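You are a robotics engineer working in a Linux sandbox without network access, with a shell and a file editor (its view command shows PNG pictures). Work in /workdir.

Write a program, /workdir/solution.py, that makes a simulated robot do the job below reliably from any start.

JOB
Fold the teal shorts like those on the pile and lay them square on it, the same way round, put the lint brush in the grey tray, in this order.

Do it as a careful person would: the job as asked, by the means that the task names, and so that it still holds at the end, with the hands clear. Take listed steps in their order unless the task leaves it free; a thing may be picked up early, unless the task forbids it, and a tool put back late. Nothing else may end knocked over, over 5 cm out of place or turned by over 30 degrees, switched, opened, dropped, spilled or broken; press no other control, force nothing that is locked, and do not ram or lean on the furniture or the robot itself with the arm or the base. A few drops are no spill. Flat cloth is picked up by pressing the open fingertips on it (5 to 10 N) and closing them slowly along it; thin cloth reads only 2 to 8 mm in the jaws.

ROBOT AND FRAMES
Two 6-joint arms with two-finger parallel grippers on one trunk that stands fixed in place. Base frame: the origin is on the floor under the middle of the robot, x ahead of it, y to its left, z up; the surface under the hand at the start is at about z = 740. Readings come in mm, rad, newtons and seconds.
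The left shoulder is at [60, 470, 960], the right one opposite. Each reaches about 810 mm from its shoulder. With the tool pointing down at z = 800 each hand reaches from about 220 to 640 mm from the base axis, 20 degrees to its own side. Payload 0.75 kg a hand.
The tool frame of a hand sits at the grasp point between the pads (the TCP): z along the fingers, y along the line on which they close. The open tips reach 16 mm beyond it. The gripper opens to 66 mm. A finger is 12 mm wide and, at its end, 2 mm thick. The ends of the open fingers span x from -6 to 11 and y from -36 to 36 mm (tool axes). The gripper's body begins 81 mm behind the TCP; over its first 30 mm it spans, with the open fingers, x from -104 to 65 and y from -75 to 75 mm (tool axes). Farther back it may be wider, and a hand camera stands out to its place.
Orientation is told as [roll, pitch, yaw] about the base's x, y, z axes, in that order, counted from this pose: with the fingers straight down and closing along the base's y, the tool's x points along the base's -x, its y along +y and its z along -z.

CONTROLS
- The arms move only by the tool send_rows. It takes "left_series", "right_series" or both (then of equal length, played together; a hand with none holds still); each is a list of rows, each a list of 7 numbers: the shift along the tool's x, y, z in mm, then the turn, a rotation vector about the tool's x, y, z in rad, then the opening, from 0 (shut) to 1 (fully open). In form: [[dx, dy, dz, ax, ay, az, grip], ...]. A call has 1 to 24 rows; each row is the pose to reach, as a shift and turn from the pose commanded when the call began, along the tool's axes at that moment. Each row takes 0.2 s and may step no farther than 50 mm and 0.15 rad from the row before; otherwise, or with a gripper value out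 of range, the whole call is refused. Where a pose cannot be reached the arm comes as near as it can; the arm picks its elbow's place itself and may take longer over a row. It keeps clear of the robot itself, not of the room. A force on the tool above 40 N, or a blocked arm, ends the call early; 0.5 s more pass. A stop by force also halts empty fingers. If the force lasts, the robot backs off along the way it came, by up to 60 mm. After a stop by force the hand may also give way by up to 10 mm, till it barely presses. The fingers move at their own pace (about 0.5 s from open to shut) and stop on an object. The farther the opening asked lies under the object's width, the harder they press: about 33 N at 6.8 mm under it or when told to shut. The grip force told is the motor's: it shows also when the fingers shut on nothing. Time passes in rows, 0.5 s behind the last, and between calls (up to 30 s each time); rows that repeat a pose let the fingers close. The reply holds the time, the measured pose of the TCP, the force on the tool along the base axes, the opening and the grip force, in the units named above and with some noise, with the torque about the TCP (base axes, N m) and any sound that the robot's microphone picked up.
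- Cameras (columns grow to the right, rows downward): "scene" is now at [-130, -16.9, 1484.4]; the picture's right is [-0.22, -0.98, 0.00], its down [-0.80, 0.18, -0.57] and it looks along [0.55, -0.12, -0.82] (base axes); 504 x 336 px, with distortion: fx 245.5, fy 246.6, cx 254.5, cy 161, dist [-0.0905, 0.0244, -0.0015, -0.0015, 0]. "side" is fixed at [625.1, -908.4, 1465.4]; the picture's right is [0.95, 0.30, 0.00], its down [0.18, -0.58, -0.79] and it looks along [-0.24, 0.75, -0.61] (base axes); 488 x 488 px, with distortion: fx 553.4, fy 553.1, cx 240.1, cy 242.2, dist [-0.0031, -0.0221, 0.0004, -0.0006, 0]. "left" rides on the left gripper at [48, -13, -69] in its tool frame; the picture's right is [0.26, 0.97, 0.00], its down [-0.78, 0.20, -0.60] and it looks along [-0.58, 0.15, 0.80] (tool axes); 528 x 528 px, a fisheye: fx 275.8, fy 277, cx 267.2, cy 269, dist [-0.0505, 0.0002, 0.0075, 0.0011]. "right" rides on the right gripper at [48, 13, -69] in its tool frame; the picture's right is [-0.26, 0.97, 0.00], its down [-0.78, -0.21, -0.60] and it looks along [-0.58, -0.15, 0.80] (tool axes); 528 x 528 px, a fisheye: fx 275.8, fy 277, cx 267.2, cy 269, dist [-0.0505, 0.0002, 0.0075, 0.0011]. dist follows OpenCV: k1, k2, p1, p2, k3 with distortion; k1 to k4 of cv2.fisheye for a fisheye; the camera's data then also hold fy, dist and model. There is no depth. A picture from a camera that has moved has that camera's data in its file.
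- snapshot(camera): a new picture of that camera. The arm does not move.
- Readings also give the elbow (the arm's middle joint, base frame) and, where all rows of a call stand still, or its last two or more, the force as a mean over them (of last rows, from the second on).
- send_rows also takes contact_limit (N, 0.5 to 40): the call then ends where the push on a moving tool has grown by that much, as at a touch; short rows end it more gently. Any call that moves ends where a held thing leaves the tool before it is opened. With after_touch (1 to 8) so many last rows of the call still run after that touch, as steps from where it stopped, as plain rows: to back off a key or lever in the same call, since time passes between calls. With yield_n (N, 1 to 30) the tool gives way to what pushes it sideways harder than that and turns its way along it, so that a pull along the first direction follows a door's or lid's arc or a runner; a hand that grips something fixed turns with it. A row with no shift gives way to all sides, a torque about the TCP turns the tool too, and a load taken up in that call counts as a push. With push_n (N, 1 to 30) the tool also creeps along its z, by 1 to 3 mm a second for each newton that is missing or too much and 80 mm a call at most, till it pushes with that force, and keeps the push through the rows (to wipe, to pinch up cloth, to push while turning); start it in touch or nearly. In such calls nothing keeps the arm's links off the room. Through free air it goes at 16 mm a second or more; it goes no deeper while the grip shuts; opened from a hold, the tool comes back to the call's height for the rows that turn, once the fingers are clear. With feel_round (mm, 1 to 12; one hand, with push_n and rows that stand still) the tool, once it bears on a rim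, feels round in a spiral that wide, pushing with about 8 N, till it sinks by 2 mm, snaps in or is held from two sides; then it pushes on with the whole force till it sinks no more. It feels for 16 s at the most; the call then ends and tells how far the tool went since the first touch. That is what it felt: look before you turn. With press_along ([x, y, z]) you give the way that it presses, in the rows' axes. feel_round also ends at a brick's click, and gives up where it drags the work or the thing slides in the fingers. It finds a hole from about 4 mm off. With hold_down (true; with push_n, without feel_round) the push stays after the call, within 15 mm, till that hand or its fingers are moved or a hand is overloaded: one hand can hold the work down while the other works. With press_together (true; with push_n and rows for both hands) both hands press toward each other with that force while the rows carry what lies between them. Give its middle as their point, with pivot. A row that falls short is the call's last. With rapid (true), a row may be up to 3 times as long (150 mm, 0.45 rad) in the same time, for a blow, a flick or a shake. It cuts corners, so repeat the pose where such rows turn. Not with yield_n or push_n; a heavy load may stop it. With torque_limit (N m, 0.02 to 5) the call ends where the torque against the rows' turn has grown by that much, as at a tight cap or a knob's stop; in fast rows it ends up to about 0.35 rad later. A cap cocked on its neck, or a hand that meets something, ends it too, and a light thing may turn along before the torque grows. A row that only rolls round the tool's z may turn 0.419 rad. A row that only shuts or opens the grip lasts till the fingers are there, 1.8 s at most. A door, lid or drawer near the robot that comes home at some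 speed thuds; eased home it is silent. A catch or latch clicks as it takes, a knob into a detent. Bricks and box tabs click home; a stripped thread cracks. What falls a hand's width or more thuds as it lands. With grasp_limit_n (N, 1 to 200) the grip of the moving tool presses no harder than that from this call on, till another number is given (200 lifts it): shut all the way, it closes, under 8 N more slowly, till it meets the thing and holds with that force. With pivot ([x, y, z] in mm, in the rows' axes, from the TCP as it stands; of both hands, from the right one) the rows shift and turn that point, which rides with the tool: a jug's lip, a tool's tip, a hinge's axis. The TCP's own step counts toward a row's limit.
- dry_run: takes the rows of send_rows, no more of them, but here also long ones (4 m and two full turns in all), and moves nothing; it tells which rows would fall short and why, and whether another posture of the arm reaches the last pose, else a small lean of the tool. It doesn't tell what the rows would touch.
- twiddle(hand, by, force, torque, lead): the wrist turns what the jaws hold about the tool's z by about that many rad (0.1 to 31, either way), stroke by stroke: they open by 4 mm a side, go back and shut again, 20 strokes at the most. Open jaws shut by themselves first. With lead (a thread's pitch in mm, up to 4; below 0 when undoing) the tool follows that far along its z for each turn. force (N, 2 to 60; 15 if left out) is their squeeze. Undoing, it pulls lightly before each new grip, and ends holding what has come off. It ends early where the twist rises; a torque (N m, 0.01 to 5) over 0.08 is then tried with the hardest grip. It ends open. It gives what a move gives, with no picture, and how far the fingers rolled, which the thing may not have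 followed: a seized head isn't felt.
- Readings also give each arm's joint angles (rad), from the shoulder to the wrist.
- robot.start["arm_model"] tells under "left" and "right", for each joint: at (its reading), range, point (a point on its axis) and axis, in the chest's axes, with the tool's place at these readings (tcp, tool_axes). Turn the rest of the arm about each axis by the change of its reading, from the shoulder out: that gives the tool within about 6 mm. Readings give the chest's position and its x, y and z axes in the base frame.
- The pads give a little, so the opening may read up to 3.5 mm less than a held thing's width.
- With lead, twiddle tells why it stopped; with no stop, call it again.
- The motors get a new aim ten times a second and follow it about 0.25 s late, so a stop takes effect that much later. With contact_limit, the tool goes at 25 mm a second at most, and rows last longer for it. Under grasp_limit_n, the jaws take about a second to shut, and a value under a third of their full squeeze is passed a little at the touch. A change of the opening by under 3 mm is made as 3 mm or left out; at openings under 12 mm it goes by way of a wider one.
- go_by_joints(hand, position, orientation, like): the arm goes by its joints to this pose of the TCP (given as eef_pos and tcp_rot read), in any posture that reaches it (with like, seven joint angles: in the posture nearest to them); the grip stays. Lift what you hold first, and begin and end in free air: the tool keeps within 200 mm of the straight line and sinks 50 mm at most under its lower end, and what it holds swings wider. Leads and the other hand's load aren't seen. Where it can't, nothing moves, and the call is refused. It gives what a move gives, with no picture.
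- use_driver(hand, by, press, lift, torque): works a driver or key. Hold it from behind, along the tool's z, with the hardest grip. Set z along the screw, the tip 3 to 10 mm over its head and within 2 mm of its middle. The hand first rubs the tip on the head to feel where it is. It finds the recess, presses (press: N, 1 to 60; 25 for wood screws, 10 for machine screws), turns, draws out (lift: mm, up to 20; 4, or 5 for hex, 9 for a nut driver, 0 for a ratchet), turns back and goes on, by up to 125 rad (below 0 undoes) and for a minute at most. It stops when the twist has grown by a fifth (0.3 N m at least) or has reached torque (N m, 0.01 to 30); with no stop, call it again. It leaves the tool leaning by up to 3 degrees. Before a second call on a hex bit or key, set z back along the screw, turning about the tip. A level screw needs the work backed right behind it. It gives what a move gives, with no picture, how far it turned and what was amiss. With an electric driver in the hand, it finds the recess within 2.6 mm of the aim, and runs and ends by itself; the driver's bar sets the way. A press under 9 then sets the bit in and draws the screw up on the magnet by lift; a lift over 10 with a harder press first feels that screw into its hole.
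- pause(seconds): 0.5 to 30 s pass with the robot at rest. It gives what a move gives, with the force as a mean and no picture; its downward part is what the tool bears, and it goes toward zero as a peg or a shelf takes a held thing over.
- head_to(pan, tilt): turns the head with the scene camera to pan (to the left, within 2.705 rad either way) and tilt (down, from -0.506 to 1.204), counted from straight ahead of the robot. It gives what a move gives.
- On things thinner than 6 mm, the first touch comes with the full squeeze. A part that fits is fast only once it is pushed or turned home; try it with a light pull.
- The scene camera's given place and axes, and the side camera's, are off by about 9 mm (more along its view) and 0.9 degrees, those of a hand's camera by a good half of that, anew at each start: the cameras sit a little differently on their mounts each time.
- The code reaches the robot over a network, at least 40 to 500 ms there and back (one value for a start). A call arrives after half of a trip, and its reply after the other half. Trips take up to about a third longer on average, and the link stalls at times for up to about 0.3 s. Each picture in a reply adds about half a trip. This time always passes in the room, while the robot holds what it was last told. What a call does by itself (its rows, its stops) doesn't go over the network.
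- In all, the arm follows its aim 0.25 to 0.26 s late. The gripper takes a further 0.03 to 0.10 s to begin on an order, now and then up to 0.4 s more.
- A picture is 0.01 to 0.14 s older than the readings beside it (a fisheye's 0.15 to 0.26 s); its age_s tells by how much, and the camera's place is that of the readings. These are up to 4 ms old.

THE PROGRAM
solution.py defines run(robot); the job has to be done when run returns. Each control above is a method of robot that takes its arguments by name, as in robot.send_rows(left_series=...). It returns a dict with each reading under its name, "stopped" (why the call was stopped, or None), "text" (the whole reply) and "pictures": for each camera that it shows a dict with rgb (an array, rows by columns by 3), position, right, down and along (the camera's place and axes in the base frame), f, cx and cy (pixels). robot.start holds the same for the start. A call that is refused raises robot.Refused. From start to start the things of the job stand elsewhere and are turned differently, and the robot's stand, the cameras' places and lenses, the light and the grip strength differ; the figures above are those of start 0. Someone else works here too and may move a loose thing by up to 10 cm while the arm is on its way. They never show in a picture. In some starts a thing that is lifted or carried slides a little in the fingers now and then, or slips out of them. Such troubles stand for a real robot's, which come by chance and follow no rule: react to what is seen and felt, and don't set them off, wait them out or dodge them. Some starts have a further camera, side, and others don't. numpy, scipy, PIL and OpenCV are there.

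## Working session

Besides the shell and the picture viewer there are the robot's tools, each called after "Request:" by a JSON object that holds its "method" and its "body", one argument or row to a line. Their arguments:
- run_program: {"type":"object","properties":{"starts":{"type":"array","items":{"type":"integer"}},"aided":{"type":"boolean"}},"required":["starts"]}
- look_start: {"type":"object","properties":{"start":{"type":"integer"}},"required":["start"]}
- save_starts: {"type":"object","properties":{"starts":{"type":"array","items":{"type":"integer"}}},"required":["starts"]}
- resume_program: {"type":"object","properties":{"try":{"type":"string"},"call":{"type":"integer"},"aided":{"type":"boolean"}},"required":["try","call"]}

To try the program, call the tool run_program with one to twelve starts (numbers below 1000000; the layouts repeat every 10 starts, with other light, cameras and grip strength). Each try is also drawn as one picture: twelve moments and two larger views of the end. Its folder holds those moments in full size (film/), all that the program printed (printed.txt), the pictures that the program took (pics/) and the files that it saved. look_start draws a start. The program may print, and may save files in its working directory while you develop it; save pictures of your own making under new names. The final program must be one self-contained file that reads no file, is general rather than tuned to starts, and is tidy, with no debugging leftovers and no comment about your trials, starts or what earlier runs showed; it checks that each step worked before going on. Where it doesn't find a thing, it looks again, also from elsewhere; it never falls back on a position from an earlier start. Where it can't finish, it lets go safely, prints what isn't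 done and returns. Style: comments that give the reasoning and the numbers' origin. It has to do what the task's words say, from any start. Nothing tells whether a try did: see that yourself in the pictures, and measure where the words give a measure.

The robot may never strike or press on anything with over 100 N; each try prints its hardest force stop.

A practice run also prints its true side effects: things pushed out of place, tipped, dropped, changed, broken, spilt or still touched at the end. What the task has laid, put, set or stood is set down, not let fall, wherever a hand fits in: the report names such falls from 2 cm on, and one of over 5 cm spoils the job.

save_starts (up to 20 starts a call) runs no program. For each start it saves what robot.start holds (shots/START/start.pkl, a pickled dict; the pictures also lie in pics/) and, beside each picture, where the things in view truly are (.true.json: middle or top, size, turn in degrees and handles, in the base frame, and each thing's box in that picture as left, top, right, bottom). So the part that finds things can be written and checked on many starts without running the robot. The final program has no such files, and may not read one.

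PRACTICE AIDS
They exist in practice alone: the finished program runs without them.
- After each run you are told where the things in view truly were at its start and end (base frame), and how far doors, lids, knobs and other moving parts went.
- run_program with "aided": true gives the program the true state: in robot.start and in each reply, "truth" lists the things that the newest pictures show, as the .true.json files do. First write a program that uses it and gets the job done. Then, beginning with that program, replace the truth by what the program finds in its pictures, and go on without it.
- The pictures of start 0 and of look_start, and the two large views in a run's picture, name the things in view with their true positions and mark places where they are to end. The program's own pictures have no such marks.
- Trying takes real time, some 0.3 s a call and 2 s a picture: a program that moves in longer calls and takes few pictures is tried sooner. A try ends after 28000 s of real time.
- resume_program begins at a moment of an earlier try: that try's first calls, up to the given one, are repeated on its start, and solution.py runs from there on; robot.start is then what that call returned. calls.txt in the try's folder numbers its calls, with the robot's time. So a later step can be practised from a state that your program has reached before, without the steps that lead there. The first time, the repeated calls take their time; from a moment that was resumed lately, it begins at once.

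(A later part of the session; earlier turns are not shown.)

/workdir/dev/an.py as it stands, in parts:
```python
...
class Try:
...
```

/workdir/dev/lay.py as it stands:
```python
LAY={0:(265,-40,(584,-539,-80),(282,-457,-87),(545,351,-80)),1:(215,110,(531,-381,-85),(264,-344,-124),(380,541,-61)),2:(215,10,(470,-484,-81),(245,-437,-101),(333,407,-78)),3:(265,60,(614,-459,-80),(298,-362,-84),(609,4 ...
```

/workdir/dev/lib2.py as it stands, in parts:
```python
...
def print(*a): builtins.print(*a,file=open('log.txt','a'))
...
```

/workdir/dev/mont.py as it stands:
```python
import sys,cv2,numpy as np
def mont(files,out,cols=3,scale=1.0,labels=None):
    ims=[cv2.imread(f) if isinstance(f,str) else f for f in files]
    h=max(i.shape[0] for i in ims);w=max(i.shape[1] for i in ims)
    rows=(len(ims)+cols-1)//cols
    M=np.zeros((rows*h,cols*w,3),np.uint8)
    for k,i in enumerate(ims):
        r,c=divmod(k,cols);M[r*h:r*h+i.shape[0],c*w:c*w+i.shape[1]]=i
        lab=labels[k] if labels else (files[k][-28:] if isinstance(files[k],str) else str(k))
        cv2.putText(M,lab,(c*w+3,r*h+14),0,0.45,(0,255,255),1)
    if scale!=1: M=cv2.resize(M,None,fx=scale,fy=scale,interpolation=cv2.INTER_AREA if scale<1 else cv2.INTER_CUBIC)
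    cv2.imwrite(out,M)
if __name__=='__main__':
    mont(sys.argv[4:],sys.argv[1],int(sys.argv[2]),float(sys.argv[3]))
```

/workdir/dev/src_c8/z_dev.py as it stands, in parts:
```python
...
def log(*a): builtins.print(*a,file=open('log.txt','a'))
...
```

```bash
cd /workdir; sed -n 820,1198p dev/clean_034.py
```

```text
    """Left half onto right half.

    Only the left hand reaches the left side, and only the right hand the right end of the
    waistband. So the left one turns the half up by its hem corner, and the right one takes
    the side seam in the air.
    """
    shorts = pull_within_reach(rig, take_hem_corner(rig, shorts, tray))
    shorts, edge = turn_up(rig, shorts)
    take_side_seam(rig, shorts, edge)

    def carry(hem_short, hem_height, side, side_height):
        """Bring the hem to so many mm short of its place, and the second grip to `side`."""
        left = reaching_over(on_cloth(shorts, HEM_GRIP - 10, hem_short - HEM_HELD, TABLE + hem_height))
        right = Goal(vec(side, TABLE + side_height))
        rig.go({"left": left, "right": right}, pace=20)
        if rig.tip("left")[1] > left.tip[1] + 12:  # too near the stand after all: pass higher up
            rig.go({"left": Goal(left.tip + (10, 0, 15), left.axes)}, pace=20)
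        if length(rig.tip("right") - right.tip) > 12:  # where one arm falls short, both stop
            rig.go({"right": right}, pace=20)
        check_hold(rig)

    # The right fingers hold 25 mm from the edge, and both hands 10 mm nearer to the waistband than
    # they aimed (measured). Lower than 44, the right gripper's body would meet the pile.
    for hem_short, hem_height, side_short, side_height in ((140, 100, 140, 90), (55, 80, 55, 70), (20, 45, 35, 46)):
        carry(hem_short, hem_height, shorts.at((10 - SIDE_GRIP, side_short + 25 - half_width(SIDE_GRIP))), side_height)
    for step in range(4):
        # The upper layer mirrors the lower one in the fold. So the grip is short by twice the
        # fold's offset at the crotch, and too far forward by 1.8 times its slant. Cloth can be
        # pulled but not pushed: make up three quarters of that.
        offsets = fit_fold(rig.look(), shorts)
        waist, crotch = (0, 0) if offsets is None else np.maximum(offsets - FOLD_BULGE, 0)
        pull = np.clip(0.75 * vec(1.8 * (waist - crotch), 2 * crotch), 0, 25)
        if step and length(pull) < 6:
            break
        carry(0, 35, rig.tip("right")[:2] - pull @ shorts.axes, 44)
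    rig.go({"left": Goal(opening=36), "right": Goal(opening=16)})
    rig.go({"left": [Goal(rig.tip("left") + by) for by in ((0, -10, 25), (0, 20, 90))],
            "right": [Goal(rig.tip("right") + by) for by in ((0, -35, 20), (0, -60, 80))]}, pace=15)
    rig.park()


# ---------------------------------------------------------------- bringing shorts and pile together

GRIPS = (-24.0, -256.0)  # left of the middle seam: where the two hands hold the crease
INWARD = {"left": -90, "right": 90}  # the hands' yaw there: they close across the crease
HANG = CREASE - 30  # the cloth that hangs below the fingertips; the rest is between the fingers
WAIST_END = np.array([(-40, -93), (0, -93), (0, 93), (-70, 93)], float)  # once folded, about the waistband's middle
WAIST_HELD = np.array([260.0, -72.0])  # where that middle shows from the left fingertips after an even pinch (measured)


def plan_meeting(pile, shorts, brush, tray):
    """The nearest place for the pile that both hands reach, and a place for the shorts beside it."""
    pile_edge, tray_edge = trace(box(PILE_HALF))[0], trace(box(TRAY_HALF))[0]
    brush_edge = brush.at(trace(box(BRUSH_HALF))[0])
    shorts_edge = trace(FOLDED_OUTLINE)[0]
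    brush_room = min(20, pile.gap(PILE_HALF, brush_edge) - 2)
    # The shorts go left as far as the tray and the right hand's reach allow.
    beside = shorts
    for y in np.arange(shorts.xy[1], 300, 5):
        if tray.gap(TRAY_HALF, Frame((shorts.xy[0], y), 0).at(shorts_edge)) < 18:
            break
        beside = Frame((shorts.xy[0], y), 0)
    places = [Frame((x, y), yaw) for x in range(420, 660, 10) for y in range(-400, -80, 10) for yaw in range(-10, 31, 5)]
    for place in sorted(places, key=lambda p: length(p.xy - pile.xy) + 4 * abs(p.yaw - pile.yaw)):
        far, near = place.at([(PILE_HALF[0] + 15, PILE_HALF[1] + GRIPS[0]), (-PILE_HALF[0], PILE_HALF[1] + GRIPS[0])])
        # 715 mm is the left hand's reach at the height from which the shorts hang free.
        if (length(far - SHOULDER["left"][:2]) < 715 and near[0] > STAND_X + 95
                and place.gap(PILE_HALF, beside.at(shorts_edge)) > 25
                and all(pile.towards(place, part).gap(PILE_HALF, brush_edge) > brush_room
                        for part in np.linspace(0.2, 1, 5))):
            while place.gap(PILE_HALF, beside.at(shorts_edge - (0, 5))) > 45 and beside.xy[1] > shorts.xy[1]:
                beside = Frame(beside.xy - (0, 5), 0)
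            return place, beside
    return None


def drag(rig, hand, thing, target, spot, height, yaw):
    """Slide a flat thing by pressing on a spot of it; the two fingertips also turn it."""
    start, end, turn = vec(thing.at(spot), height), vec(target.at(spot), height), target.yaw - thing.yaw
    tilt = least_tilt(hand, (start, yaw), (end, yaw + turn))
    goal = {hand: Goal(start, tool(yaw, tilt), OPEN)}
    rig.hover(goal, 70)
    rig.press(goal, 5)
    end[2] = rig.tip(hand)[2]
    rig.settle({hand: Goal(end, tool(yaw + turn, tilt))}, within=4, pace=10, push=5)
    rig.park([hand])


def slide_shorts(rig, shorts, target):
    # Pulled at its left edge and level with its centre of mass, the piece stays flat and straight.
    if length(target.xy - shorts.xy) > 10:
        drag(rig, "left", shorts, target, (-255, -45), CLOTH + 3, -90)


def slide_pile(rig, pile, target):
    """Slide the bare pile to within 15 mm and 8 degrees of the target."""
    for _ in range(4):
        way = target.xy - pile.xy
        if length(way) < 15 and abs(target.yaw - pile.yaw) < 8:
            break
        # Pulled ahead of its middle it follows like a cart; a small shift is made at the middle.
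        spot = pile.local(pile.xy + way * min(0.5, 50 / max(length(way), 1)))
        drag(rig, "right", pile, target, spot, PILE_TOP, heading((pile.xy + target.xy) / 2 - SHOULDER["right"][:2]))
        pile = search(rig, "the pile", lambda view: find_pile(view, target.xy))
    return pile


def push_pile(rig, pile, target, contact, inward):
    """Push the pile with both fingertips, at a point of its side, along a rigid motion."""
    def goal(frame, back, height):
        tip = vec(frame.at(contact - back * inward), height)
        yaw = frame.yaw + heading(inward)
        flip = abs(wrap(yaw - heading(tip - SHOULDER["right"]))) > 90
        # The tips lead by 15 degrees, so that the fingers keep off the cloth higher up; less where
        # the gripper would then lean against the stand. 12 mm cover the arm's errors.
        for lead in range(15, -31, -3):
            axes = leaning("right", tip, tool(yaw + 180, -lead) if flip else tool(yaw, lead))
            if clears_stand(tip, axes, 12):
                break
        return Goal(tip, axes, OPEN)

    low = TABLE + 12  # the hand sinks by up to 8 mm on the way, and would jam on the table
    rig.go({"right": [goal(pile, 35, PILE_TOP + 100), goal(pile, 35, low + 30)]})
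    rig.settle({"right": goal(pile, 30, low)}, within=4, pace=15)
    rig.go({"right": [goal(pile, 0, low), goal(target, 0, low)]}, pace=12)
    rig.go({"right": [goal(target, 35, low + 10), goal(target, 45, PILE_TOP + 100)]}, pace=25)


def return_pile(rig, pile, home):
    """Push the pile back to its place. Pressed on from above, the shorts would slip on it."""
    for _ in range(7):
        way = pile.local(home.xy)
        inward = max(np.array([(0, -1), (1, 0), (0, 1)]), key=lambda side: way @ side)  # the sides in reach
        if way @ inward < 17:
            break
        # In stages of 170 mm, and within 27 degrees of straight ahead, lest the fingertips slip.
        part, across = min(1, 170 / (way @ inward)), np.array([-inward[1], inward[0]])
        line = inward + across * np.clip((way @ across) / (way @ inward), -0.5, 0.5)
        step, turn = line * part * (way @ inward), part * (home.yaw - pile.yaw)
        # A push e beside the middle turns a slab by e / r^2 per mm; r is about 115 mm here.
        beside = np.clip(-115 ** 2 * np.radians(turn) / length(step), -30, 30)
        target = Frame(pile.at(step), pile.yaw - np.degrees(beside * length(step) / 115 ** 2))
        contact = beside * across - line * (abs(PILE_HALF @ inward) + 10)
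        # If the brush lies where the fingers come down, it is taken halfway to the tray now.
        brush, lane = find_brush(rig.look()), Frame(pile.at(contact - 20 * inward), pile.yaw + heading(inward))
        if brush and lane.gap((20, OPEN / 2), brush.at(trace(box(BRUSH_HALF))[0])) < 20:
            move_brush(rig, "right", brush, HANDOVER, TABLE)
            continue
        with suppress(Stopped):  # the next look shows how far it got
            push_pile(rig, pile, target, contact, inward)
        rig.park(["right"])
        pile = search(rig, "the pile", lambda view: find_pile(view, (pile.xy + target.xy) / 2, STACK_TOP))
    return pile


def take_crease(rig):
    """Both hands pinch the folded shorts on the line of the second fold."""
    for _ in range(3):
        shorts, offsets = search(rig, "the folded shorts", find_folded_shorts)
        # One layer stands out by twice the fold's error; the right hand must be inside of both.
        single = max(0.0, 2 * (offsets[1] - FOLD_BULGE) - 8)
        goals = {}
        for hand, across in zip(HANDS, (GRIPS[0] + offsets[1], GRIPS[1] + single)):
            spot = on_cloth(shorts, CREASE, across, CLOTH + 3)
            goals[hand] = Goal(spot, level_tips(hand, spot, shorts.yaw + INWARD[hand]), OPEN - 2)
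        rig.hover(goals, 60)
        seen = find_shorts(rig.look(), FOLDED_OUTLINE, 0.3) or shorts
        if length(seen.at((-CREASE, 0)) - shorts.at((-CREASE, 0))) < 25:
            break
        rig.park()  # they were moved while the hands were on their way
    # Jaws opened wide gather both layers: these mostly read 6 mm or more, the upper one alone under 5.
    # The left hand holds beside the fold, where one layer carries the other.
    if not pinch(rig, goals, {"right": 5.5}):
        raise GiveUp("the fingers get no hold of the folded shorts")


def lay_on_pile(rig, pile):
    """Lift the shorts at the crease, so that they fold as they hang, and lay them out on the pile."""
    take_crease(rig)
    left, right = (rig.tip(hand)[:2] for hand in HANDS)
    crease = Frame(left, heading(left - right) - 90)
    # The two pinches never draw in quite the same, and the waistband will land as askew as it lies now.
    waist = fit_part(rig.look(), Frame(crease.at(WAIST_HELD), crease.yaw), WAIST_END, (10, 5, 3, 2))
    ahead, aside = np.clip(crease.local(waist.xy) - WAIST_HELD, -30, 30)

    def carry(stages, pace):
        """Each stage: the frame of the crease at the left hand, its height and both hands' lean."""
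        goals = {hand: [] for hand in HANDS}
        for frame, height, leans in stages:
            for hand, across, lean in zip(HANDS, (0, -length(left - right)), leans):
                tip = vec(frame.at((0, across)), height)
                goals[hand].append(Goal(tip, leaning(hand, tip, tool(frame.yaw + INWARD[hand]), lean)))
        rig.go(goals, pace=pace)
        check_hold(rig)

    def over(back):
        """The crease so far back from the pile's far edge. A shift and a turn share out the skew among all edges."""
        aim = Frame(pile.at((-0.75 * ahead, -0.6 * aside)), pile.yaw - np.degrees(0.6 * aside / HANG))
        return Frame(aim.at((PILE_HALF[0] - back, PILE_HALF[1] + GRIPS[0] + 5)), aim.yaw)

    free = PILE_TOP + HANG + 30
    carry([(crease, TABLE + 160, (10, 10)), (crease.towards(over(-15), 0.1), free, (25, 25))], 25)
    carry([(crease.towards(over(-15), 0.55), free + 5, (35, 25)), (over(-15), free - 5, (45, 25))], 20)
    seen = find_pile(rig.look(), pile.xy)
    if seen and length(seen.xy - pile.xy) > 12:  # it has been moved meanwhile
        pile = seen
    # The waistband touches down just beyond the far edge. Coming back and down at 45 degrees lays
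    # the cloth without slack, with the legs under it, and the last pull draws it into place.
    carry([(over(back), PILE_TOP + height, (40, 20)) for back, height in ((-15, HANG + 10), (15, HANG - 10), (115, 160))], 15)
    carry([(over(back), PILE_TOP + height, (35, 10)) for back, height in ((195, 80), (245, 30))], 15)
    for _ in range(2):
        carry([(over(HANG + 8), PILE_TOP + 16, (35, 10))], 15)
    rig.go(dict.fromkeys(HANDS, Goal(opening=36)))
    rig.shift(HANDS, vec(vec(-25, 0) @ pile.axes, 70), pace=20)


# ---------------------------------------------------------------- the brush

HANDOVER = Frame((340, 0), 180)  # both hands reach this with their fingers straight down
ASIDE = Frame((290, -540), -90)  # in front of the right arm, out of the pile's way


def brush_goals(hand, places):
    """Hand poses for the brush at each (place, floor), all with the same grip on its handle."""
    tips = [vec(place.at((BRUSH_NECK, 0)), floor + 5) for place, floor in places]
    yaws = places[0][0].yaw + np.array([wrap(place.yaw - places[0][0].yaw) for place, _ in places])
    # Of the two ways to hold it, the one that twists the wrist less from the line of the arm.
    lines = np.array([heading(tip - SHOULDER[hand]) for tip in tips])
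    yaws += min(range(-360, 361, 180), key=lambda flip: np.abs(yaws + flip - lines).max())
    leans = [(roll, tilt) for roll in range(-20, 21, 2) for tilt in range(-40, 41, 2)]
    for roll, tilt in sorted(leans, key=lambda lean: 2 * abs(lean[0]) + abs(lean[1])):
        axes = [tool(yaw, tilt) @ spin((roll, 0, 0)) for yaw in yaws]
        if all(in_reach(hand, tip + 45 * UP, a) and clears_stand(tip, a) for tip, a in zip(tips, axes)):
            return [Goal(tip, a, 50) for tip, a in zip(tips, axes)]
    return None


def lies_in(tray, brush):
    return bool(np.all(np.abs(tray.local(brush.at(box(BRUSH_HALF)))) < TRAY_HALF + 3))


def take_brush(rig, hand, brush, target, floor):
    """Grip the handle. Returns the hand's poses for taking and putting, or None if it has no hold."""
    for _ in range(4):  # the brush may be moved while the hand is on its way: look again from close by
        goals = brush_goals(hand, [(brush, TABLE), (target, floor)])
        if goals is None:
            raise GiveUp("the brush is out of reach")
        rig.hover({hand: goals[0]}, 130)
        rig.hover({hand: goals[0]}, 80)
        seen = find_brush(rig.look(hand))
        if seen is None:
            return None
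        moved, brush = length(seen.xy - brush.xy) > 20, seen
        if moved:
            continue
        take, put = brush_goals(hand, [(brush, TABLE), (target, floor)]) or goals
        rig.settle({hand: take._replace(tip=take.tip + 30 * UP)})
        if brush_lies_at(rig.look(hand), brush):
            rig.settle({hand: take}, pace=10)
            rig.shut([hand])
            return (take, put) if holds_brush(rig, hand) else None
    return None


def holds_brush(rig, hand):
    return 10 < rig.width(hand) < 26  # the handle is 18 mm wide


def set_down(rig, hand, put, height):
    """Carry the brush over its place and lower it. False if it lands on something on the way."""
    over = Goal(vec(put.tip[:2], height), put.axes)
    rig.go({hand: over}, pace=20)
    rig.settle({hand: over})
    rig.go({hand: Goal(put.tip)}, pace=10)
    # Friction alone leaves the hand 5 mm short, with a few newtons.
    if rig.tip(hand)[2] > put.tip[2] + 6 and rig.reply[hand + "_contact_force"][2] > 15:
        rig.go({hand: over}, pace=20)
        return False
    rig.settle({hand: Goal(put.tip)}, within=3)
    return True


def carry_brush(rig, hand, brush, target, floor):
    poses = take_brush(rig, hand, brush, target, floor)
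    if poses:
        take, put = poses
        # If the brush tips in the fingers, its head hangs up to 40 mm lower; it must still clear the rim.
        height = take.tip[2] + (50 if floor == TABLE else 75)
        rig.settle({hand: Goal(vec(take.tip[:2], height))}, within=6, pace=20)
        if not set_down(rig, hand, put, height):
            set_down(rig, hand, take, height)
    rig.go({hand: Goal(opening=36)}, least_rows=2)
    rig.shift([hand], 60 * UP, pace=20)


def move_brush(rig, hand, brush, target, floor):
    """One attempt; the caller looks at what came of it."""
    try:
        carry_brush(rig, hand, brush, target, floor)
    except Stopped:
        let_go(rig)
    rig.park([hand])


def put_brush_in_tray(rig, tray):
    """Go by where the brush lies now, till it lies in the tray; that also mends a slip."""
    for _ in range(8):
        brush = search(rig, "the brush", find_brush)
        tray = search(rig, "the tray", lambda view: find_tray(view, tray.xy))
        if lies_in(tray, brush):
            return
        hand = "left" if tray.xy[1] > 0 else "right"
        target, floor = Frame(tray.xy, brush.yaw + wrap(tray.yaw - brush.yaw, 180)), TRAY_FLOOR
        if length(brush.xy - SHOULDER[hand][:2]) > 620:
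            hand = "right" if hand == "left" else "left"
            target, floor = HANDOVER, TABLE
        move_brush(rig, hand, brush, target, floor)
    raise GiveUp("the brush does not come to lie in the tray")


# ---------------------------------------------------------------- the job

def let_go(rig):
    """Lower whatever is still held till it is near the table, open and withdraw."""
    for hand in HANDS:
        if rig.opening[hand] == 0 and rig.holds_cloth(hand) and rig.tip(hand)[2] > STACK_TOP:
            with suppress(GiveUp):
                rig.go({hand: Goal(vec(rig.tip(hand)[:2], STACK_TOP))}, pace=15)
    with suppress(GiveUp):
        rig.go({hand: Goal(opening=max(50, rig.opening[hand])) for hand in HANDS})
    with suppress(GiveUp):
        rig.park()


def make_room(rig, pile, shorts, tray):
    """Plan where the pile and the shorts meet; the brush is moved aside only if it must be."""
    for _ in range(4):
        brush = search(rig, "the brush", find_brush)
        plan = plan_meeting(pile, shorts, brush, tray)
        if plan:
            return plan
        move_brush(rig, "right", brush, ASIDE, TABLE)
    raise GiveUp("there is no room to bring the pile within reach of both hands")


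def stack(rig, tray):
    """Bring the pile and the once folded shorts together, lay them on it and put it back."""
    shorts, offsets = search(rig, "the folded shorts", find_folded_shorts)
    if np.abs(offsets - FOLD_BULGE).max() > 35:
        raise GiveUp("the first fold is not on the middle seam")
    middle = shorts.at(FOLDED_OUTLINE.mean(0))  # the pile is the teal thing that is not here
    home = search(rig, "the pile", lambda view: find_pile(view, middle, ring=(250, np.inf)))
    meeting, beside = make_room(rig, home, shorts, search(rig, "the tray", lambda view: find_tray(view, tray.xy)))
    slide_shorts(rig, shorts, beside)
    try:
        lay_on_pile(rig, slide_pile(rig, home, meeting))
    finally:  # the pile goes back even if it has not got the shorts
        let_go(rig)
        pile = return_pile(rig, search(rig, "the pile", lambda view: find_pile(view, meeting.xy, STACK_TOP)), home)
    if length(pile.xy - home.xy) > 40 or abs(pile.yaw - home.yaw) > 25:
        print("Not done: the pile is not back in its place.")
    if sticks_out(rig.look(), pile, box(PILE_HALF), STACK_TOP + 10, 15):
        print("Not done: the shorts do not lie square on the pile.")


def run(robot):
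    rig = Rig(robot)
    not_done = ["the shorts are not folded on the pile", "the brush is not in the tray"]
    try:
        shorts = calibrate(rig)
        rig.park()
        tray = search(rig, "the tray", find_tray)
        fold_lengthwise(rig, shorts, tray)
        stack(rig, tray)
        not_done.pop(0)
        put_brush_in_tray(rig, tray)
    except GiveUp as trouble:
        let_go(rig)
        print(f"Not done: {' and '.join(not_done)} ({trouble}).")
```

```bash
cd /workdir; ls runs | tail -8; ls runs/034* ; cat dev/ev2.py; cat dev/end034.txt | head -30; cat dev/x_log.py; cat dev/ev.py
```

```text
034_start405
034_start406
034_start407
034_start408
034_start409
034_start410
034_start412
035_start322
runs/034_start400:
calls.txt
film
film.png
pics
printed.txt
solution.py

runs/034_start401:
calls.txt
film
film.png
pics
printed.txt
solution.py

runs/034_start402:
calls.txt
film
film.png
pics
printed.txt
solution.py

runs/034_start403:
calls.txt
film
film.png
pics
printed.txt
solution.py

runs/034_start404:
calls.txt
film
film.png
pics
printed.txt
solution.py

runs/034_start405:
calls.txt
film
film.png
pics
printed.txt
solution.py

runs/034_start406:
calls.txt
film
film.png
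pics
printed.txt
solution.py

runs/034_start407:
calls.txt
film
film.png
pics
printed.txt
solution.py

runs/034_start408:
calls.txt
film
film.png
pics
printed.txt
solution.py

runs/034_start409:
calls.txt
film
film.png
pics
printed.txt
solution.py

runs/034_start410:
calls.txt
film
film.png
pics
printed.txt
solution.py

runs/034_start412:
calls.txt
film
film.png
pics
printed.txt
solution.py
exec(open('/workdir/dev/final.py').read())
import sys,json,glob
from PIL import Image
from mont import mont
np.set_printoptions(precision=0,suppress=True,linewidth=200)
HOME={0:(582,-536,10),1:(531,-381,5),2:(469,-484,9),3:(612,-460,10),4:(568,-418,10),5:(638,-439,12),6:(500,-438,-5),7:(634,-400,3),8:(577,-376,-9),9:(572,-498,12)}
run=sys.argv[1];ims=[];lab=[]
for line in open(f'end{run}.txt'):
    n=[float(x) for x in line.replace(',',' ').split()];s=int(n[0]);C=np.reshape(n[1:13],(6,2));c,C=C[0],C[1:];B=Frame(n[13:15],n[15]);T=Frame(n[16:18],n[18]+90)
    ins=(TRAY_HALF-np.abs(T.local(B.at(box(BRUSH_HALF)))).max(0))
    d=f'/workdir/runs/{run}_start{s}';f=sorted(glob.glob(d+'/pics/*_scene.png'))[-1];j=json.load(open(f[:-3]+'json'))
    v=View({**j,'rgb':np.array(Image.open(f))})
    if len(n)>19:
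        P=Frame(n[19:21],n[21]+90);L=P.local(C);h=HOME[s%10]
        print(s,'Lh,Rh,Rw,Lw,neck',' '.join(f'({a:.0f},{b:.0f})' for a,b in L),'c',P.local(c),'near %.0f'%(-(471-L[2,0]-L[1,0])/2),'| pile off',P.xy-h[:2],round(P.yaw-h[2]),'| brush room',ins)
    else: print(s,'pile hidden; waist',C[3]-C[2],'| brush room',ins)
    im=np.array(Image.open(f))[...,:3];u=v.project(vec(c,770)).astype(int);x0,y0=min(u[0]-60,504-120),u[1]-50
    ims.append(cv2.resize(im[y0:y0+100,x0:x0+120,::-1],None,fx=3,fy=3,interpolation=cv2.INTER_CUBIC));lab.append(str(s))
mont(ims,'/tmp/a.png',4,1,lab)
400 545,-518 615,-679 650,-675 717,-539 706,-540 674,-354 552,347,-171 545,351,-80 574,-536,-80
401 507,-350 582,-507 620,-496 673,-374 665,-380 634,-191 385,537,-150 380,540,-61 530,-368,-80
402 444,-481 479,-644 552,-634 622,-495 611,-500 573,-314 337,413,-168 333,407,-78 485,-492,-77
403 569,-438 635,-583 690,-577 738,-446 734,-462 691,-272 616,457,-146 609,457,-57 599,-454,-77
404 530,-396 608,-549 654,-539 698,-408 690,-423 650,-233 479,530,-180 467,529,-90 555,-417,-78
405 597,-431 664,-599 717,-580 768,-443 763,-438 715,-256 567,506,-149 559,508,-60
406 464,-416 500,-578 529,-595 631,-451 620,-469 616,-274 543,488,-157 540,490,-68 488,-435,-90
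407 594,-375 638,-547 697,-538 764,-405 747,-418 734,-225 446,553,165 441,556,-104
408 553,-328 575,-505 627,-497 713,-384 695,-401 713,-208 417,524,155 408,530,-116
409 535,-473 609,-609 657,-617 707,-488 694,-486 652,-303 390,447,179 377,450,-90 557,-492,-77
410 553,-515 628,-678 665,-664 723,-539 713,-543 683,-355 553,348,-173 544,355,-82 576,-537,-80
412 443,-472 511,-629 546,-629 613,-484 604,-504 571,-311 338,407,-168 333,407,-78 475,-487,-78
_fp=fit_part
def fit_part(view,guess,edge,radii):
    r=_fp(view,guess,edge,radii)
    if edge is WAIST_END: log('WAIST',guess.local(r.xy),round(r.yaw-guess.yaw,1))
    return r
from an import *
run=sys.argv[1];ims=[];lab=[]
for d in sorted(glob.glob(f'/workdir/runs/{run}_start*'),key=lambda d:int(d.split('start')[1])):
    s=int(d.split("start")[1]);t=Try(run,s)
    if not t.idx("take_crease"): continue
    I=t.idx('lay_on_pile')+[0];n=len(t.sh)-1
    C,top=t.corners(n);P=t.pile(n);L=P.local(C[:,:2]);c=P.local(t.truth(n,'teal shorts')['centre'][:2])
    print(s,'Lh,Rh,Rw,Lw,neck',' '.join(f'({a:.0f},{b:.0f})' for a,b in L),'c',c,'top',top)
    i=n if t.sh[n][0]=='right' else t.idx('')[-1]
    im=t.crop(i,t.mine(P),790,(190,190),1)[...,::-1].copy()
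    cv2.rectangle(im,(190-158,190-139),(190+158,190+139),(0,0,255),1);ims.append(im);lab.append(str(s))
mont(ims,'/tmp/a.png',4,.85,lab)
```

```bash
cd /workdir/dev; python ev2.py 034; for r in 030 031 032 033; do echo == $r; python ev.py $r 2>/dev/null; done; python ev2.py 034 >/dev/null; cat an.py
```

```text
400 Lh,Rh,Rw,Lw,neck (16,-148) (51,-150) (140,-28) (129,-27) (130,162) c [-25.  23.] near -140 | pile off [-8.  0.] 0 | brush room [21. 20.]
401 Lh,Rh,Rw,Lw,neck (27,-146) (66,-142) (140,-31) (131,-35) (133,156) c [-20.  22.] near -132 | pile off [-1. 13.] 5 | brush room [24. 20.]
402 Lh,Rh,Rw,Lw,neck (-40,-147) (33,-153) (133,-34) (121,-36) (126,154) c [-37.  20.] near -152 | pile off [16. -8.] 4 | brush room [22. 22.]
403 Lh,Rh,Rw,Lw,neck (6,-134) (61,-140) (137,-23) (130,-38) (131,157) c [-26.  22.] near -136 | pile off [-13.   6.] 3 | brush room [21. 22.]
404 Lh,Rh,Rw,Lw,neck (24,-140) (71,-140) (142,-21) (131,-34) (131,160) c [-20.  26.] near -129 | pile off [-13.   1.] 2 | brush room [16. 26.]
405 pile hidden; waist [-5.  5.] | brush room [21. 20.]
406 Lh,Rh,Rw,Lw,neck (12,-143) (41,-160) (143,-16) (132,-34) (128,161) c [-24.  19.] near -144 | pile off [-12.   3.] 5 | brush room [25. 22.]
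407 pile hidden; waist [-17. -13.] | brush room [22. 24.]
408 pile hidden; waist [-18. -17.] | brush room [16. 24.]
409 Lh,Rh,Rw,Lw,neck (24,-126) (69,-144) (147,-30) (135,-25) (135,163) c [-17.  23.] near -127 | pile off [-15.   6.] 1 | brush room [14. 22.]
410 Lh,Rh,Rw,Lw,neck (27,-148) (66,-141) (144,-27) (134,-30) (137,161) c [-19.  26.] near -130 | pile off [-6. -1.] 0 | brush room [19. 17.]
412 Lh,Rh,Rw,Lw,neck (6,-146) (40,-154) (136,-26) (123,-43) (130,152) c [-28.  21.] near -148 | pile off [ 6. -3.] 3 | brush room [23. 26.]
== 030
228 Lh,Rh,Rw,Lw,neck (15,-161) (55,-146) (135,-24) (128,-38) (130,156) c [-24.  20.] top 803.0
300 Lh,Rh,Rw,Lw,neck (5,-144) (49,-158) (150,-12) (130,-26) (127,169) c [-25.  21.] top 803.0
301 Lh,Rh,Rw,Lw,neck (5,-143) (70,-146) (148,-24) (136,-35) (133,158) c [-18.  21.] top 810.0
302 Lh,Rh,Rw,Lw,neck (9,-127) (27,-169) (145,-32) (123,-31) (129,157) c [-25.  16.] top 803.0
303 Lh,Rh,Rw,Lw,neck (13,-149) (55,-167) (145,-41) (128,-46) (135,145) c [-20.  11.] top 817.0
304 Lh,Rh,Rw,Lw,neck (15,-132) (55,-148) (148,-39) (130,-42) (137,149) c [-16.  19.] top 808.0
305 Lh,Rh,Rw,Lw,neck (28,-148) (73,-141) (148,-23) (136,-40) (135,155) c [-17.  21.] top 806.0
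306 Lh,Rh,Rw,Lw,neck (27,-143) (60,-149) (139,-31) (128,-43) (131,150) c [-21.  20.] top 801.0
307 Lh,Rh,Rw,Lw,neck (-3,-157) (57,-161) (139,-36) (128,-40) (131,151) c [-24.  16.] top 820.0
309 Lh,Rh,Rw,Lw,neck (4,-122) (48,-152) (153,-13) (127,-43) (136,151) c [-21.  24.] top 807.0
== 031
307 Lh,Rh,Rw,Lw,neck (-1,-171) (44,-157) (135,-26) (133,-31) (130,160) c [-26.  20.] top 809.0
310 Lh,Rh,Rw,Lw,neck (-4,-120) (48,-162) (133,-45) (131,-35) (134,152) c [-23.  17.] top 801.0
311 Lh,Rh,Rw,Lw,neck (10,-155) (57,-158) (151,-38) (140,-34) (143,154) c [-13.  18.] top 813.0
312 Lh,Rh,Rw,Lw,neck (2,-147) (63,-147) (144,-27) (123,-36) (132,157) c [-24.  23.] top 813.0
313 Lh,Rh,Rw,Lw,neck (21,-142) (69,-144) (145,-23) (135,-38) (137,156) c [-19.  22.] top 807.0
314 Lh,Rh,Rw,Lw,neck (14,-159) (60,-154) (147,-26) (138,-35) (135,158) c [-18.  18.] top 805.0
315 Lh,Rh,Rw,Lw,neck (22,-141) (63,-158) (141,-37) (129,-32) (130,154) c [-25.  15.] top 805.0
316 Lh,Rh,Rw,Lw,neck (-2,-142) (63,-155) (144,-29) (133,-38) (128,155) c [-19.  15.] top 809.0
317 Lh,Rh,Rw,Lw,neck (-8,-169) (30,-166) (138,-32) (132,-36) (129,155) c [-27.  15.] top 813.0
318 Lh,Rh,Rw,Lw,neck (-66,-108) (38,-165) (153,-11) (147,-34) (138,159) c [-23.  16.] top 817.0
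319 Lh,Rh,Rw,Lw,neck (11,-157) (52,-162) (134,-44) (133,-33) (134,153) c [-23.  17.] top 804.0
== 032
== 033
318 Lh,Rh,Rw,Lw,neck (17,-147) (49,-147) (130,-30) (116,-55) (133,138) c [-26.  21.] top 799.0
320 Lh,Rh,Rw,Lw,neck (-11,-145) (62,-155) (143,-36) (132,-37) (135,152) c [-22.  16.] top 807.0
321 Lh,Rh,Rw,Lw,neck (24,-145) (71,-134) (147,-17) (133,-33) (136,163) c [-16.  28.] top 808.0
322 Lh,Rh,Rw,Lw,neck (-27,-156) (27,-163) (137,-36) (122,-45) (126,147) c [-36.  12.] top 809.0
323 Lh,Rh,Rw,Lw,neck (20,-143) (59,-150) (141,-32) (129,-52) (135,142) c [-20.  17.] top 810.0
324 Lh,Rh,Rw,Lw,neck (22,-150) (56,-154) (146,-31) (137,-38) (137,156) c [-17.  17.] top 806.0
325 Lh,Rh,Rw,Lw,neck (7,-151) (46,-158) (143,-22) (128,-40) (131,155) c [-24.  20.] top 809.0
326 Lh,Rh,Rw,Lw,neck (19,-138) (67,-150) (144,-26) (135,-35) (130,158) c [-17.  18.] top 804.0
327 Lh,Rh,Rw,Lw,neck (20,-156) (61,-156) (137,-27) (129,-32) (122,159) c [-26.  16.] top 805.0
328 Lh,Rh,Rw,Lw,neck (12,-159) (51,-158) (135,-35) (133,-31) (129,157) c [-25.  17.] top 807.0
329 Lh,Rh,Rw,Lw,neck (31,-126) (54,-154) (138,-37) (131,-33) (136,156) c [-18.  25.] top 804.0
332 Lh,Rh,Rw,Lw,neck (-4,-157) (50,-159) (139,-30) (130,-31) (132,159) c [-25.  20.] top 813.0
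import pickle,glob,sys,time
from PIL import Image
exec(open('/workdir/dev/final.py').read())
np.set_printoptions(precision=0,suppress=True,linewidth=220)
from lay import LAY
from mont import mont
class Try:
    def __init__(t,run,s):
        t.s=s;t.d=f'/workdir/runs/{run}_start{s}';t.sh=pickle.load(open(t.d+'/shots.pkl','rb'));t.fs=[f for f in sorted(glob.glob(t.d+'/pics/*.png')) if '/000_' not in f]
        t.log=open(t.d+'/log.txt').read().splitlines();l=[x for x in t.log if x.startswith('< calibrate')]
        if l:
            e=eval(l[0].split('F')[1]);t.E=Frame(e[:2],e[2]);xh,y0=LAY[s%10][:2];t.T=Frame((xh+480,y0),0)
    def idx(t,step,cam='scene'): return [i for i,q in enumerate(t.sh) if q[0]==cam and q[2]['step']==step]
    def view(t,i):
        c,p,r=t.sh[i];v=View({**p,'rgb':np.array(Image.open(t.fs[i]))})
        if c=='scene': return true_head_view(v,r['head_errors'])
        if c=='side': return v
        return Reading(r,c,pickle.load(open(f'/workdir/shots/{t.s%10}/start.pkl','rb'))['arm_model'][c]).true_view(v,r['errors'][c])
    def truth(t,i,name):
        for j in range(i,-1,-1):
            c=[q for q in t.sh[j][2]['truth'] or [] if q['name']==name]
            if c: return max(c,key=lambda q:q['centre'][2])
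    def corners(t,i): q=t.truth(i,'teal shorts');return np.array(q['own_corners']+[q['neck']]),q['top_z']
    def pile(t,i): q=t.truth(i,'folded teal shorts');return Frame(q['centre'][:2],q['yaw']+90)
    def mine(t,F): return Frame(t.E.at(t.T.local(F.xy)),F.yaw+t.E.yaw)
    def half(t,i):
        C=t.corners(i)[0][[1,2],:2];a=heading(C[1]-C[0])-heading((479,119));F=Frame((0,0),a);return Frame(C.mean(0)-F.at((-240.5,-257.5)),a)
    def crop(t,i,F,z,half=(220,220),k=1):
        g=-np.moveaxis(np.mgrid[-half[0]:half[0]:1/k,-half[1]:half[1]:1/k],0,-1);v=t.view(i);P=F.at(g)
        im=v.colours(v.project(np.dstack([P,np.full(P.shape[:2],z)])));return np.ascontiguousarray(np.uint8(np.clip(np.moveaxis(im,0,-1)*1.2,0,255)))
```

View /workdir/runs/034_start402/film.png

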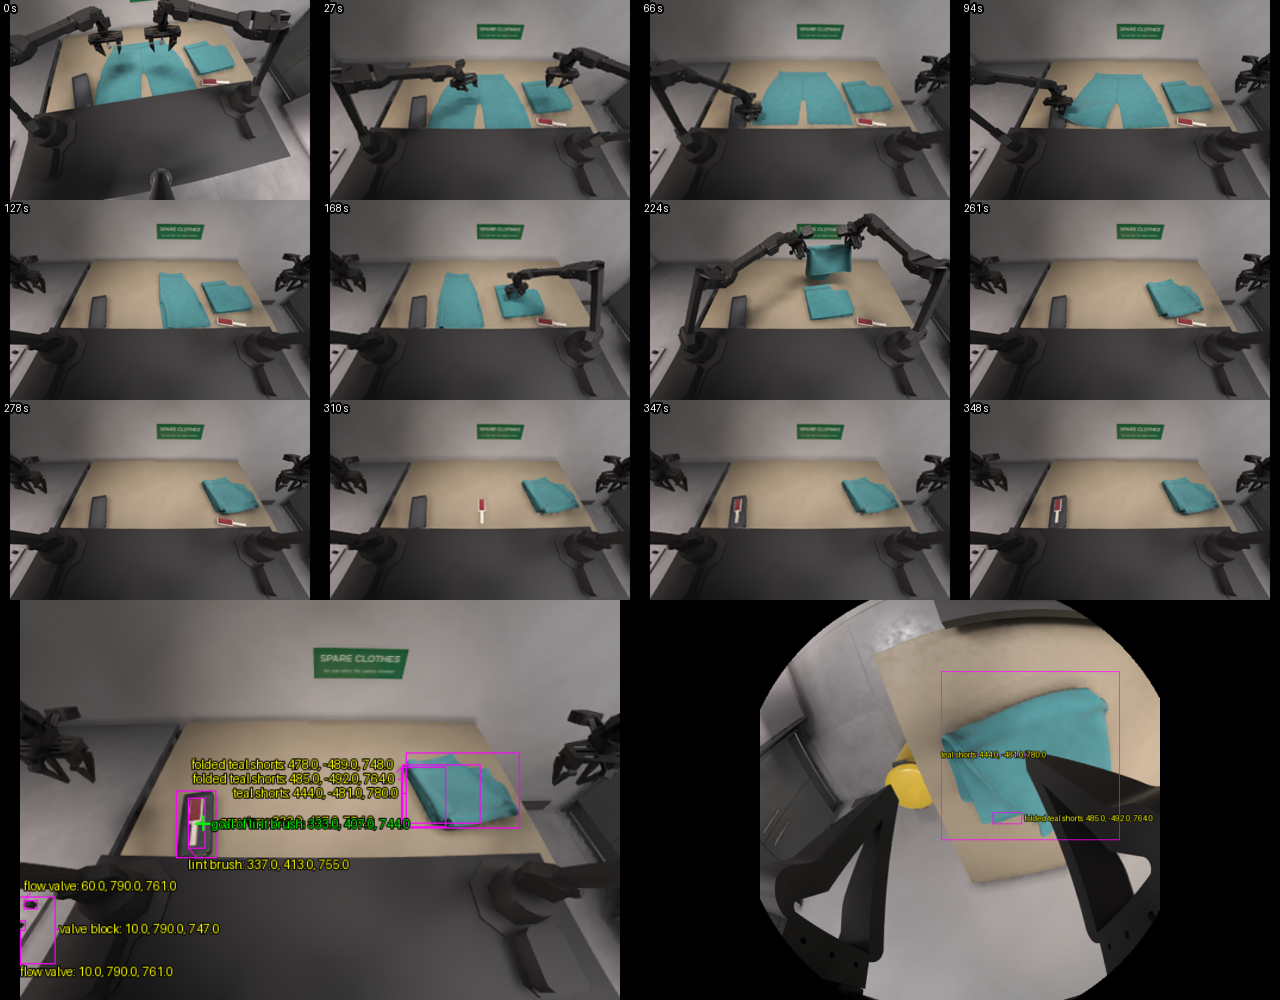

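```bash
cd /workdir/dev; cat > q18.py <<'E'
from an import *
t=Try('033',322);n=len(t.sh)-1
for q in t.sh[n][2]['truth']:
    if 'shorts' in q['name']: print(q)
for i,s in enumerate(t.sh): print(i,s[0],s[2]['step'],end=' | ')
print(); print('\n'.join(t.log[-60:]))
E
python q18.py; cat src/z_dev.py; ls ../runs/034_start402/film ../runs/034_start402/pics | head -80
```

```text
{'name': 'teal shorts', 'centre': [444.0, -477.0, 781.0], 'corners': [[343.0, -648.0, 778.0], [533.0, -640.0, 775.0], [584.0, -315.0, 785.0], [322.0, -358.0, 792.0]], 'top_z': 809.0, 'own_corners': [[479.0, -641.0, 761.0], [533.0, -640.0, 775.0], [622.0, -497.0, 775.0], [608.0, -508.0, 798.0]], 'lies_open': 0.34, 'neck': [582.0, -318.0, 795.0]}
{'name': 'folded teal shorts', 'centre': [481.0, -483.0, 764.0], 'size': [317.0, 278.0, 16.0], 'yaw': -81.0, 'tilt': 0, 'foot_top_z': [756.0, 772.0]}
{'name': 'folded teal shorts', 'centre': [475.0, -479.0, 748.0], 'size': [317.0, 278.0, 16.0], 'yaw': -84.0, 'tilt': 0, 'foot_top_z': [740.0, 756.0]}
0 scene calibrate | 1 scene calibrate | 2 left calibrate | 3 right calibrate | 4 left calibrate | 5 right calibrate | 6 left calibrate | 7 right calibrate | 8 left calibrate | 9 right calibrate | 10 left calibrate | 11 right calibrate | 12 scene  | 13 scene take_hem_corner | 14 scene take_hem_corner | 15 scene pull_within_reach | 16 scene turn_up | 17 scene turn_up | 18 side take_side_seam | 19 scene take_side_seam | 20 scene fold_lengthwise | 21 scene fold_lengthwise | 22 side fold_lengthwise | 23 scene fold_lengthwise | 24 scene  | 25 scene  | 26 scene  | 27 scene  | 28 side slide_shorts | 29 scene slide_shorts | 30 scene slide_pile | 31 scene slide_pile | 32 scene take_crease | 33 scene take_crease | 34 scene lay_on_pile | 35 scene lay_on_pile | 36 scene  | 37 scene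 return_pile | 38 scene return_pile | 39 scene return_pile | 40 scene return_pile | 41 side return_pile | 42 scene return_pile | 43 scene  | 44 scene put_brush_in_tray | 45 scene put_brush_in_tray | 46 right take_brush | 47 right take_brush | 48 scene put_brush_in_tray | 49 scene put_brush_in_tray | 50 left take_brush | 51 left take_brush | 52 scene put_brush_in_tray | 53 scene put_brush_in_tray | 54 scene  | 55 right  | 
< take_brush (([ 246.  -454.5  745. ],[[-0.2 -1.  -0.1]
 [-1.   0.2  0. ]
 [ 0.   0.1 -1. ]],50.0),([320.   0. 745.],[[-1.   0.   0. ]
 [ 0.   1.   0.1]
 [ 0.   0.1 -1. ]],50.0))
      [316.2] r 3  [ 237.9 -454.4  790.9] e [-8.1  0.1 -4.1] F [-1.4 -0.9 -7.1] w 19.2 32.8 
      [317.4] r 2  [ 246.3 -453.7  796.2] e [0.3 0.8 1.2] F [-2.8  0.7 -4.6] w 19.2 32.8 
> set_down  right ([320.   0. 745.],[[-1.   0.   0. ]
 [ 0.   1.   0.1]
 [ 0.   0.1 -1. ]],50.0) 795.0
      [322.9] r 23  [318.2   2.5 793.6] e [-1.8  2.5 -1.4] F [-5.9 -9.   0.6] w 19.2 33.1 
      [324.2] r 2  [320.3   1.4 793.2] e [ 0.3  1.4 -1.8] F [-0.9 -2.   0.4] w 19.2 32.9 
      [326.1] r 5  [322.7   3.9 750.9] e [2.7 3.9 5.9] F [0.4 0.9 2.6] w 19.2 32.9 
      [327.4] r 2  [321.    0.7 745.3] e [1.  0.7 0.3] F [4.3 5.7 9.3] w 19.2 33.0 
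< set_down True
      [328.7] r 2  [319.9  -0.3 744.3] e [-1.1 -1.  -1. ] F [2.  2.9 2.1] w 35.5 0.1 
      [330.2] r 3  [315.1  -7.  786. ] e [ -4.8  -6.7 -18.3] F [ 0.4 -0.6 -5. ] w 35.5 0.1 
< carry_brush None
      [334.2] r 16  [ 291.  -600.1 1004.5] e [  1.  -12.6  -5.5] F [-4.6  2.1 -4.2] w 65.5 0.1 
   #48 SH [[479,-641,761],[533,-640,775],[622,-497,775],[608,-508,798]] n[582,-318,795] top809 B(341,-9,751,178,t0) T(333,407,12) P(481,-483,9) P(475,-479,6)
< find_brush F(339,-8,179.8)
< find_tray F(329,410,12.7)
> carry_brush  left F(339,-8,179.8) F(329,410,192.7) 744.0
> take_brush  left F(339,-8,179.8) F(329,410,192.7) 744.0
      [340.1] l 14  [327.   -2.1 865.8] e [ 8.1  5.6 -9.2] F [-6.6 11.5 -1.3] w 50.7 0.0 
      [341.2] l 1  [324.9 -11.2 830.5] e [ 6.  -3.4  5.5] F [ 1.7 -2.5  2.4] w 50.7 0.1 
< find_brush F(342,-10,-180.0)
      [344.4] l 2  [321.  -10.3 774.6] e [-1.  -0.3 -0.4] F [-0.6  0.5  2.9] w 50.7 0.0 
< brush_lies_at True
      [347.8] l 3  [320.  -12.1 746.6] e [-2.  -2.1  1.6] F [ 1.1 -2.2  2.5] w 50.7 0.0 
      [349.1] l 2  [321.4 -11.2 744.3] e [-0.6 -1.2 -0.7] F [ 1.3 -2.8  3.6] w 50.7 0.1 
      [351.0] l 1  [321.7  -9.8 743.1] e [ 0.2  1.3 -1.2] F [-1.9  2.3  4.2] w 18.9 32.7 
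< take_brush (([322. -10. 745.],[[-1.  0.  0.]
 [ 0.  1.  0.]
 [ 0.  0. -1.]],50.0),([309.3 405.6 749. ],[[-1.  -0.2  0. ]
 [-0.2  1.   0. ]
 [ 0.   0.  -1. ]],50.0))
      [352.7] l 4  [318.3  -2.8 798.6] e [ -3.7   7.2 -21.4] F [-1.2 -0.7 -5.9] w 18.9 33.2 
      [354.0] l 2  [322.3  -9.9 822.9] e [0.3 0.1 2.9] F [-1.8  2.2 -5.5] w 18.9 32.4 
> set_down  left ([309.3 405.6 749. ],[[-1.  -0.2  0. ]
 [-0.2  1.   0. ]
 [ 0.   0.  -1. ]],50.0) 820.0
      [359.1] l 21  [305.6 398.4 822. ] e [-3.6 -7.2  2. ] F [ 7.8 -2.  -3. ] w 18.9 33.1 
      [360.4] l 2  [309.1 405.6 821.8] e [-0.2 -0.   1.8] F [2.8 0.5 0.3] w 18.9 32.9 
      [362.9] l 8  [313.5 404.8 751.2] e [ 4.3 -0.8  2.2] F [ 2.2 -0.6  3.1] w 18.9 32.5 
      [364.2] l 2  [311.7 405.  749.5] e [ 2.4 -0.6  0.5] F [ 4.2 -2.1  5.2] w 18.9 33.1 
< set_down True
      [365.9] l 2  [311.3 405.  749.4] e [-0.3 -0.  -0.1] F [ 0.2 -0.1 -1.9] w 36.3 0.0 
      [367.4] l 3  [302.  407.6 802. ] e [-9.3  2.6 -7.4] F [-1.7  1.1 -5.2] w 36.3 0.0 
< carry_brush None
      [369.9] l 8  [ 283.7  586.2 1011.9] e [-6.3 -1.3  1.9] F [-4.  -2.8 -4.1] w 65.9 0.1 
   #52 SH [[479,-641,761],[533,-640,775],[622,-497,775],[608,-508,798]] n[582,-318,795] top809 B(336,413,755,-168,t0) T(333,407,12) P(481,-483,9) P(475,-479,6)
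< find_brush F(334,418,-166.8)
< find_tray F(329,410,12.8)
< put_brush_in_tray None
< find_pile F(476,-507,10.3)
      [374.3] r 4  [ 443.9 -508.7  996.9] e [-2.5  3.7 -3.1] F [-7.1  1.  -3.2] w 65.5 0.1 
      [378.3] l 5  [ 287.3  587.  1009.1] e [-2.7 -0.5 -0.9] F [-6.  -1.8 -2.6] w 65.9 0.1 
      [378.3] r 5  [ 294.7 -591.4 1011.6] e [ 4.7 -3.9  1.6] F [ 5.8 -2.9  2. ] w 65.5 0.0 
END 1821.7858872413635


# ================= DEV ONLY =================
import builtins, pickle, traceback, time
np.set_printoptions(precision=1,suppress=True,linewidth=220)
def log(*a): builtins.print(*a,file=open('log.txt','a'))
DEV={'shots':[],'rig':None,'truth':{},'step':''}
def fmt(x):
    if isinstance(x,Frame): return f'F({x.xy[0]:.0f},{x.xy[1]:.0f},{x.yaw:.1f})'
    if isinstance(x,(tuple,list)): return '('+','.join(map(fmt,x))+')'
    if isinstance(x,(np.ndarray,)): return str(x)
    if isinstance(x,(bool,np.bool_)): return str(x)
    if isinstance(x,(float,int)): return f'{x:.1f}'
    if isinstance(x,str) or x is None: return str(x)
    return ''
def truth_line(T):
    o=[]
    for t in T:
        if t['name']=='teal shorts': o.append(f"SH {np.int32(t['own_corners']).tolist()} n{np.int32(t['neck']).tolist()} top{t['top_z']:.0f}".replace(', ',','))
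        if t['name']=='folded teal shorts': o.append(f"P({t['centre'][0]:.0f},{t['centre'][1]:.0f},{t['yaw']+90:.0f})")
        if t['name']=='lint brush': o.append(f"B({t['centre'][0]:.0f},{t['centre'][1]:.0f},{t['centre'][2]:.0f},{t['yaw']:.0f},t{t['tilt']})")
        if t['name']=='grey tray': o.append(f"T({t['centre'][0]:.0f},{t['centre'][1]:.0f},{t['yaw']+90:.0f})")
    return ' '.join(o)
class Spy:
    def __init__(s,r): s.r=r
    def __getattr__(s,n): return getattr(s.r,n)
    def snapshot(s,camera):
        o=s.r.snapshot(camera=camera);rig=DEV['rig']
        DEV['shots'].append((camera,{k:v for k,v in o['pictures'][camera].items() if k!='rgb'},{**{k:v for k,v in rig.reply.items() if k not in('pictures','text')},'truth':o.get('truth'),'step':DEV['step'],'errors':rig.errors,'head_errors':rig.head_errors}))
        pickle.dump(DEV['shots'],open('shots.pkl','wb'))
        l=truth_line(o.get('truth') or [])
        if camera=='scene' and l!=DEV.get('last'): log('   #%d'%(len(DEV['shots'])-1),l);DEV['last']=l
        return o
_init=Rig.__init__
def _i(s,robot): _init(s,Spy(robot));DEV['rig']=s
Rig.__init__=_i
_send=Rig.send
def _s(s,paths,push,touch):
    try: _send(s,paths,push,touch)
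    finally:
        L=s.reply
        for h,p in paths.items(): log(f"      [{L['t']:.1f}]",h[0],len(p)-1,'P' if push else 'T' if touch else '',s.tip(h),'e',s.tip(h)-p[-1].tip,'F',vec(L[h+'_contact_force']),'w',L[h+'_width'],L[h+'_finger_force'],(L['stopped'] or '')[:90])
Rig.send=_s
def side():
    if 'side' in DEV['rig'].robot.start['pictures']: DEV['rig'].robot.snapshot('side')
def _wrap(name,pics=0):
    f=globals()[name]
    def g(*a,**k):
        old=DEV['step'];quiet=name.startswith(('fi','plan','brush_l'))
        if not quiet: DEV['step']=name;log('>',name,*map(fmt,a))
        try: r=f(*a,**k)
        except Exception as e: log('!',name,repr(e));raise
        else:
            log('<',name,fmt(r))
            if pics: side()
            if pics>1: DEV['rig'].look()
            return r
        finally: DEV['step']=old
    globals()[name]=g
for n in 'calibrate find_shorts fit_part fit_fold find_pile find_brush find_tray plan_meeting pinch take_hem_corner turn_up pull_within_reach take_crease take_brush set_down brush_lies_at slide_pile push_pile lay_on_pile drag put_brush_in_tray carry_brush let_go'.split(): _wrap(n)
for n in 'take_side_seam fold_lengthwise slide_shorts return_pile'.split(): _wrap(n,2)
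_hold=check_hold
def check_hold(rig):
    _hold(rig)
_run=run
def run(robot):
    t=time.time()
    try: _run(robot)
    except Exception: log(traceback.format_exc());raise
    rig=DEV['rig'];p=[q for q in DEV['shots'] if q[0]=='scene'][-1][2]['truth']
    pile=find_pile(rig.look(),(550,-450),PILE_TOP+14)
    if pile:
        tip=vec(pile.at((-30,0)),1000);rig.go({'right':Goal(tip,leaning('right',tip,tool(pile.yaw),0))});rig.look('right');rig.park()
    log('END',time.time()-t)

_press=Rig.press
def _p(s,goals,force):
    _press(s,goals,force); log('FELT',{h:round(float(v),1) for h,v in s.felt_height.items()})
Rig.press=_p
../runs/034_start402/film:
00_0s.png
01_27s.png
02_66s.png
03_94s.png
04_127s.png
05_168s.png
06_224s.png
07_261s.png
08_278s.png
09_310s.png
10_347s.png
11_348s.png

../runs/034_start402/pics:
000_left.json
000_left.png
000_right.json
000_right.png
000_scene.json
000_scene.png
000_side.json
000_side.png
003_scene.json
003_scene.png
004_scene.json
004_scene.png
007_left.json
007_left.png
010_right.json
010_right.png
014_left.json
014_left.png
016_right.json
016_right.png
020_left.json
020_left.png
022_right.json
022_right.png
026_left.json
026_left.png
028_right.json
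028_right.png
032_left.json
032_left.png
034_right.json
034_right.png
037_scene.json
037_scene.png
049_scene.json
049_scene.png
071_scene.json
071_scene.png
074_scene.json
074_scene.png
075_scene.json
075_scene.png
077_scene.json
077_scene.png
089_scene.json
089_scene.png
091_scene.json
091_scene.png
096_scene.json
096_scene.png
097_scene.json
097_scene.png
098_scene.json
098_scene.png
099_scene.json
099_scene.png
123_scene.json
123_scene.png
134_scene.json
134_scene.png
135_scene.json
135_scene.png
137_scene.json
137_scene.png
149_scene.json
```

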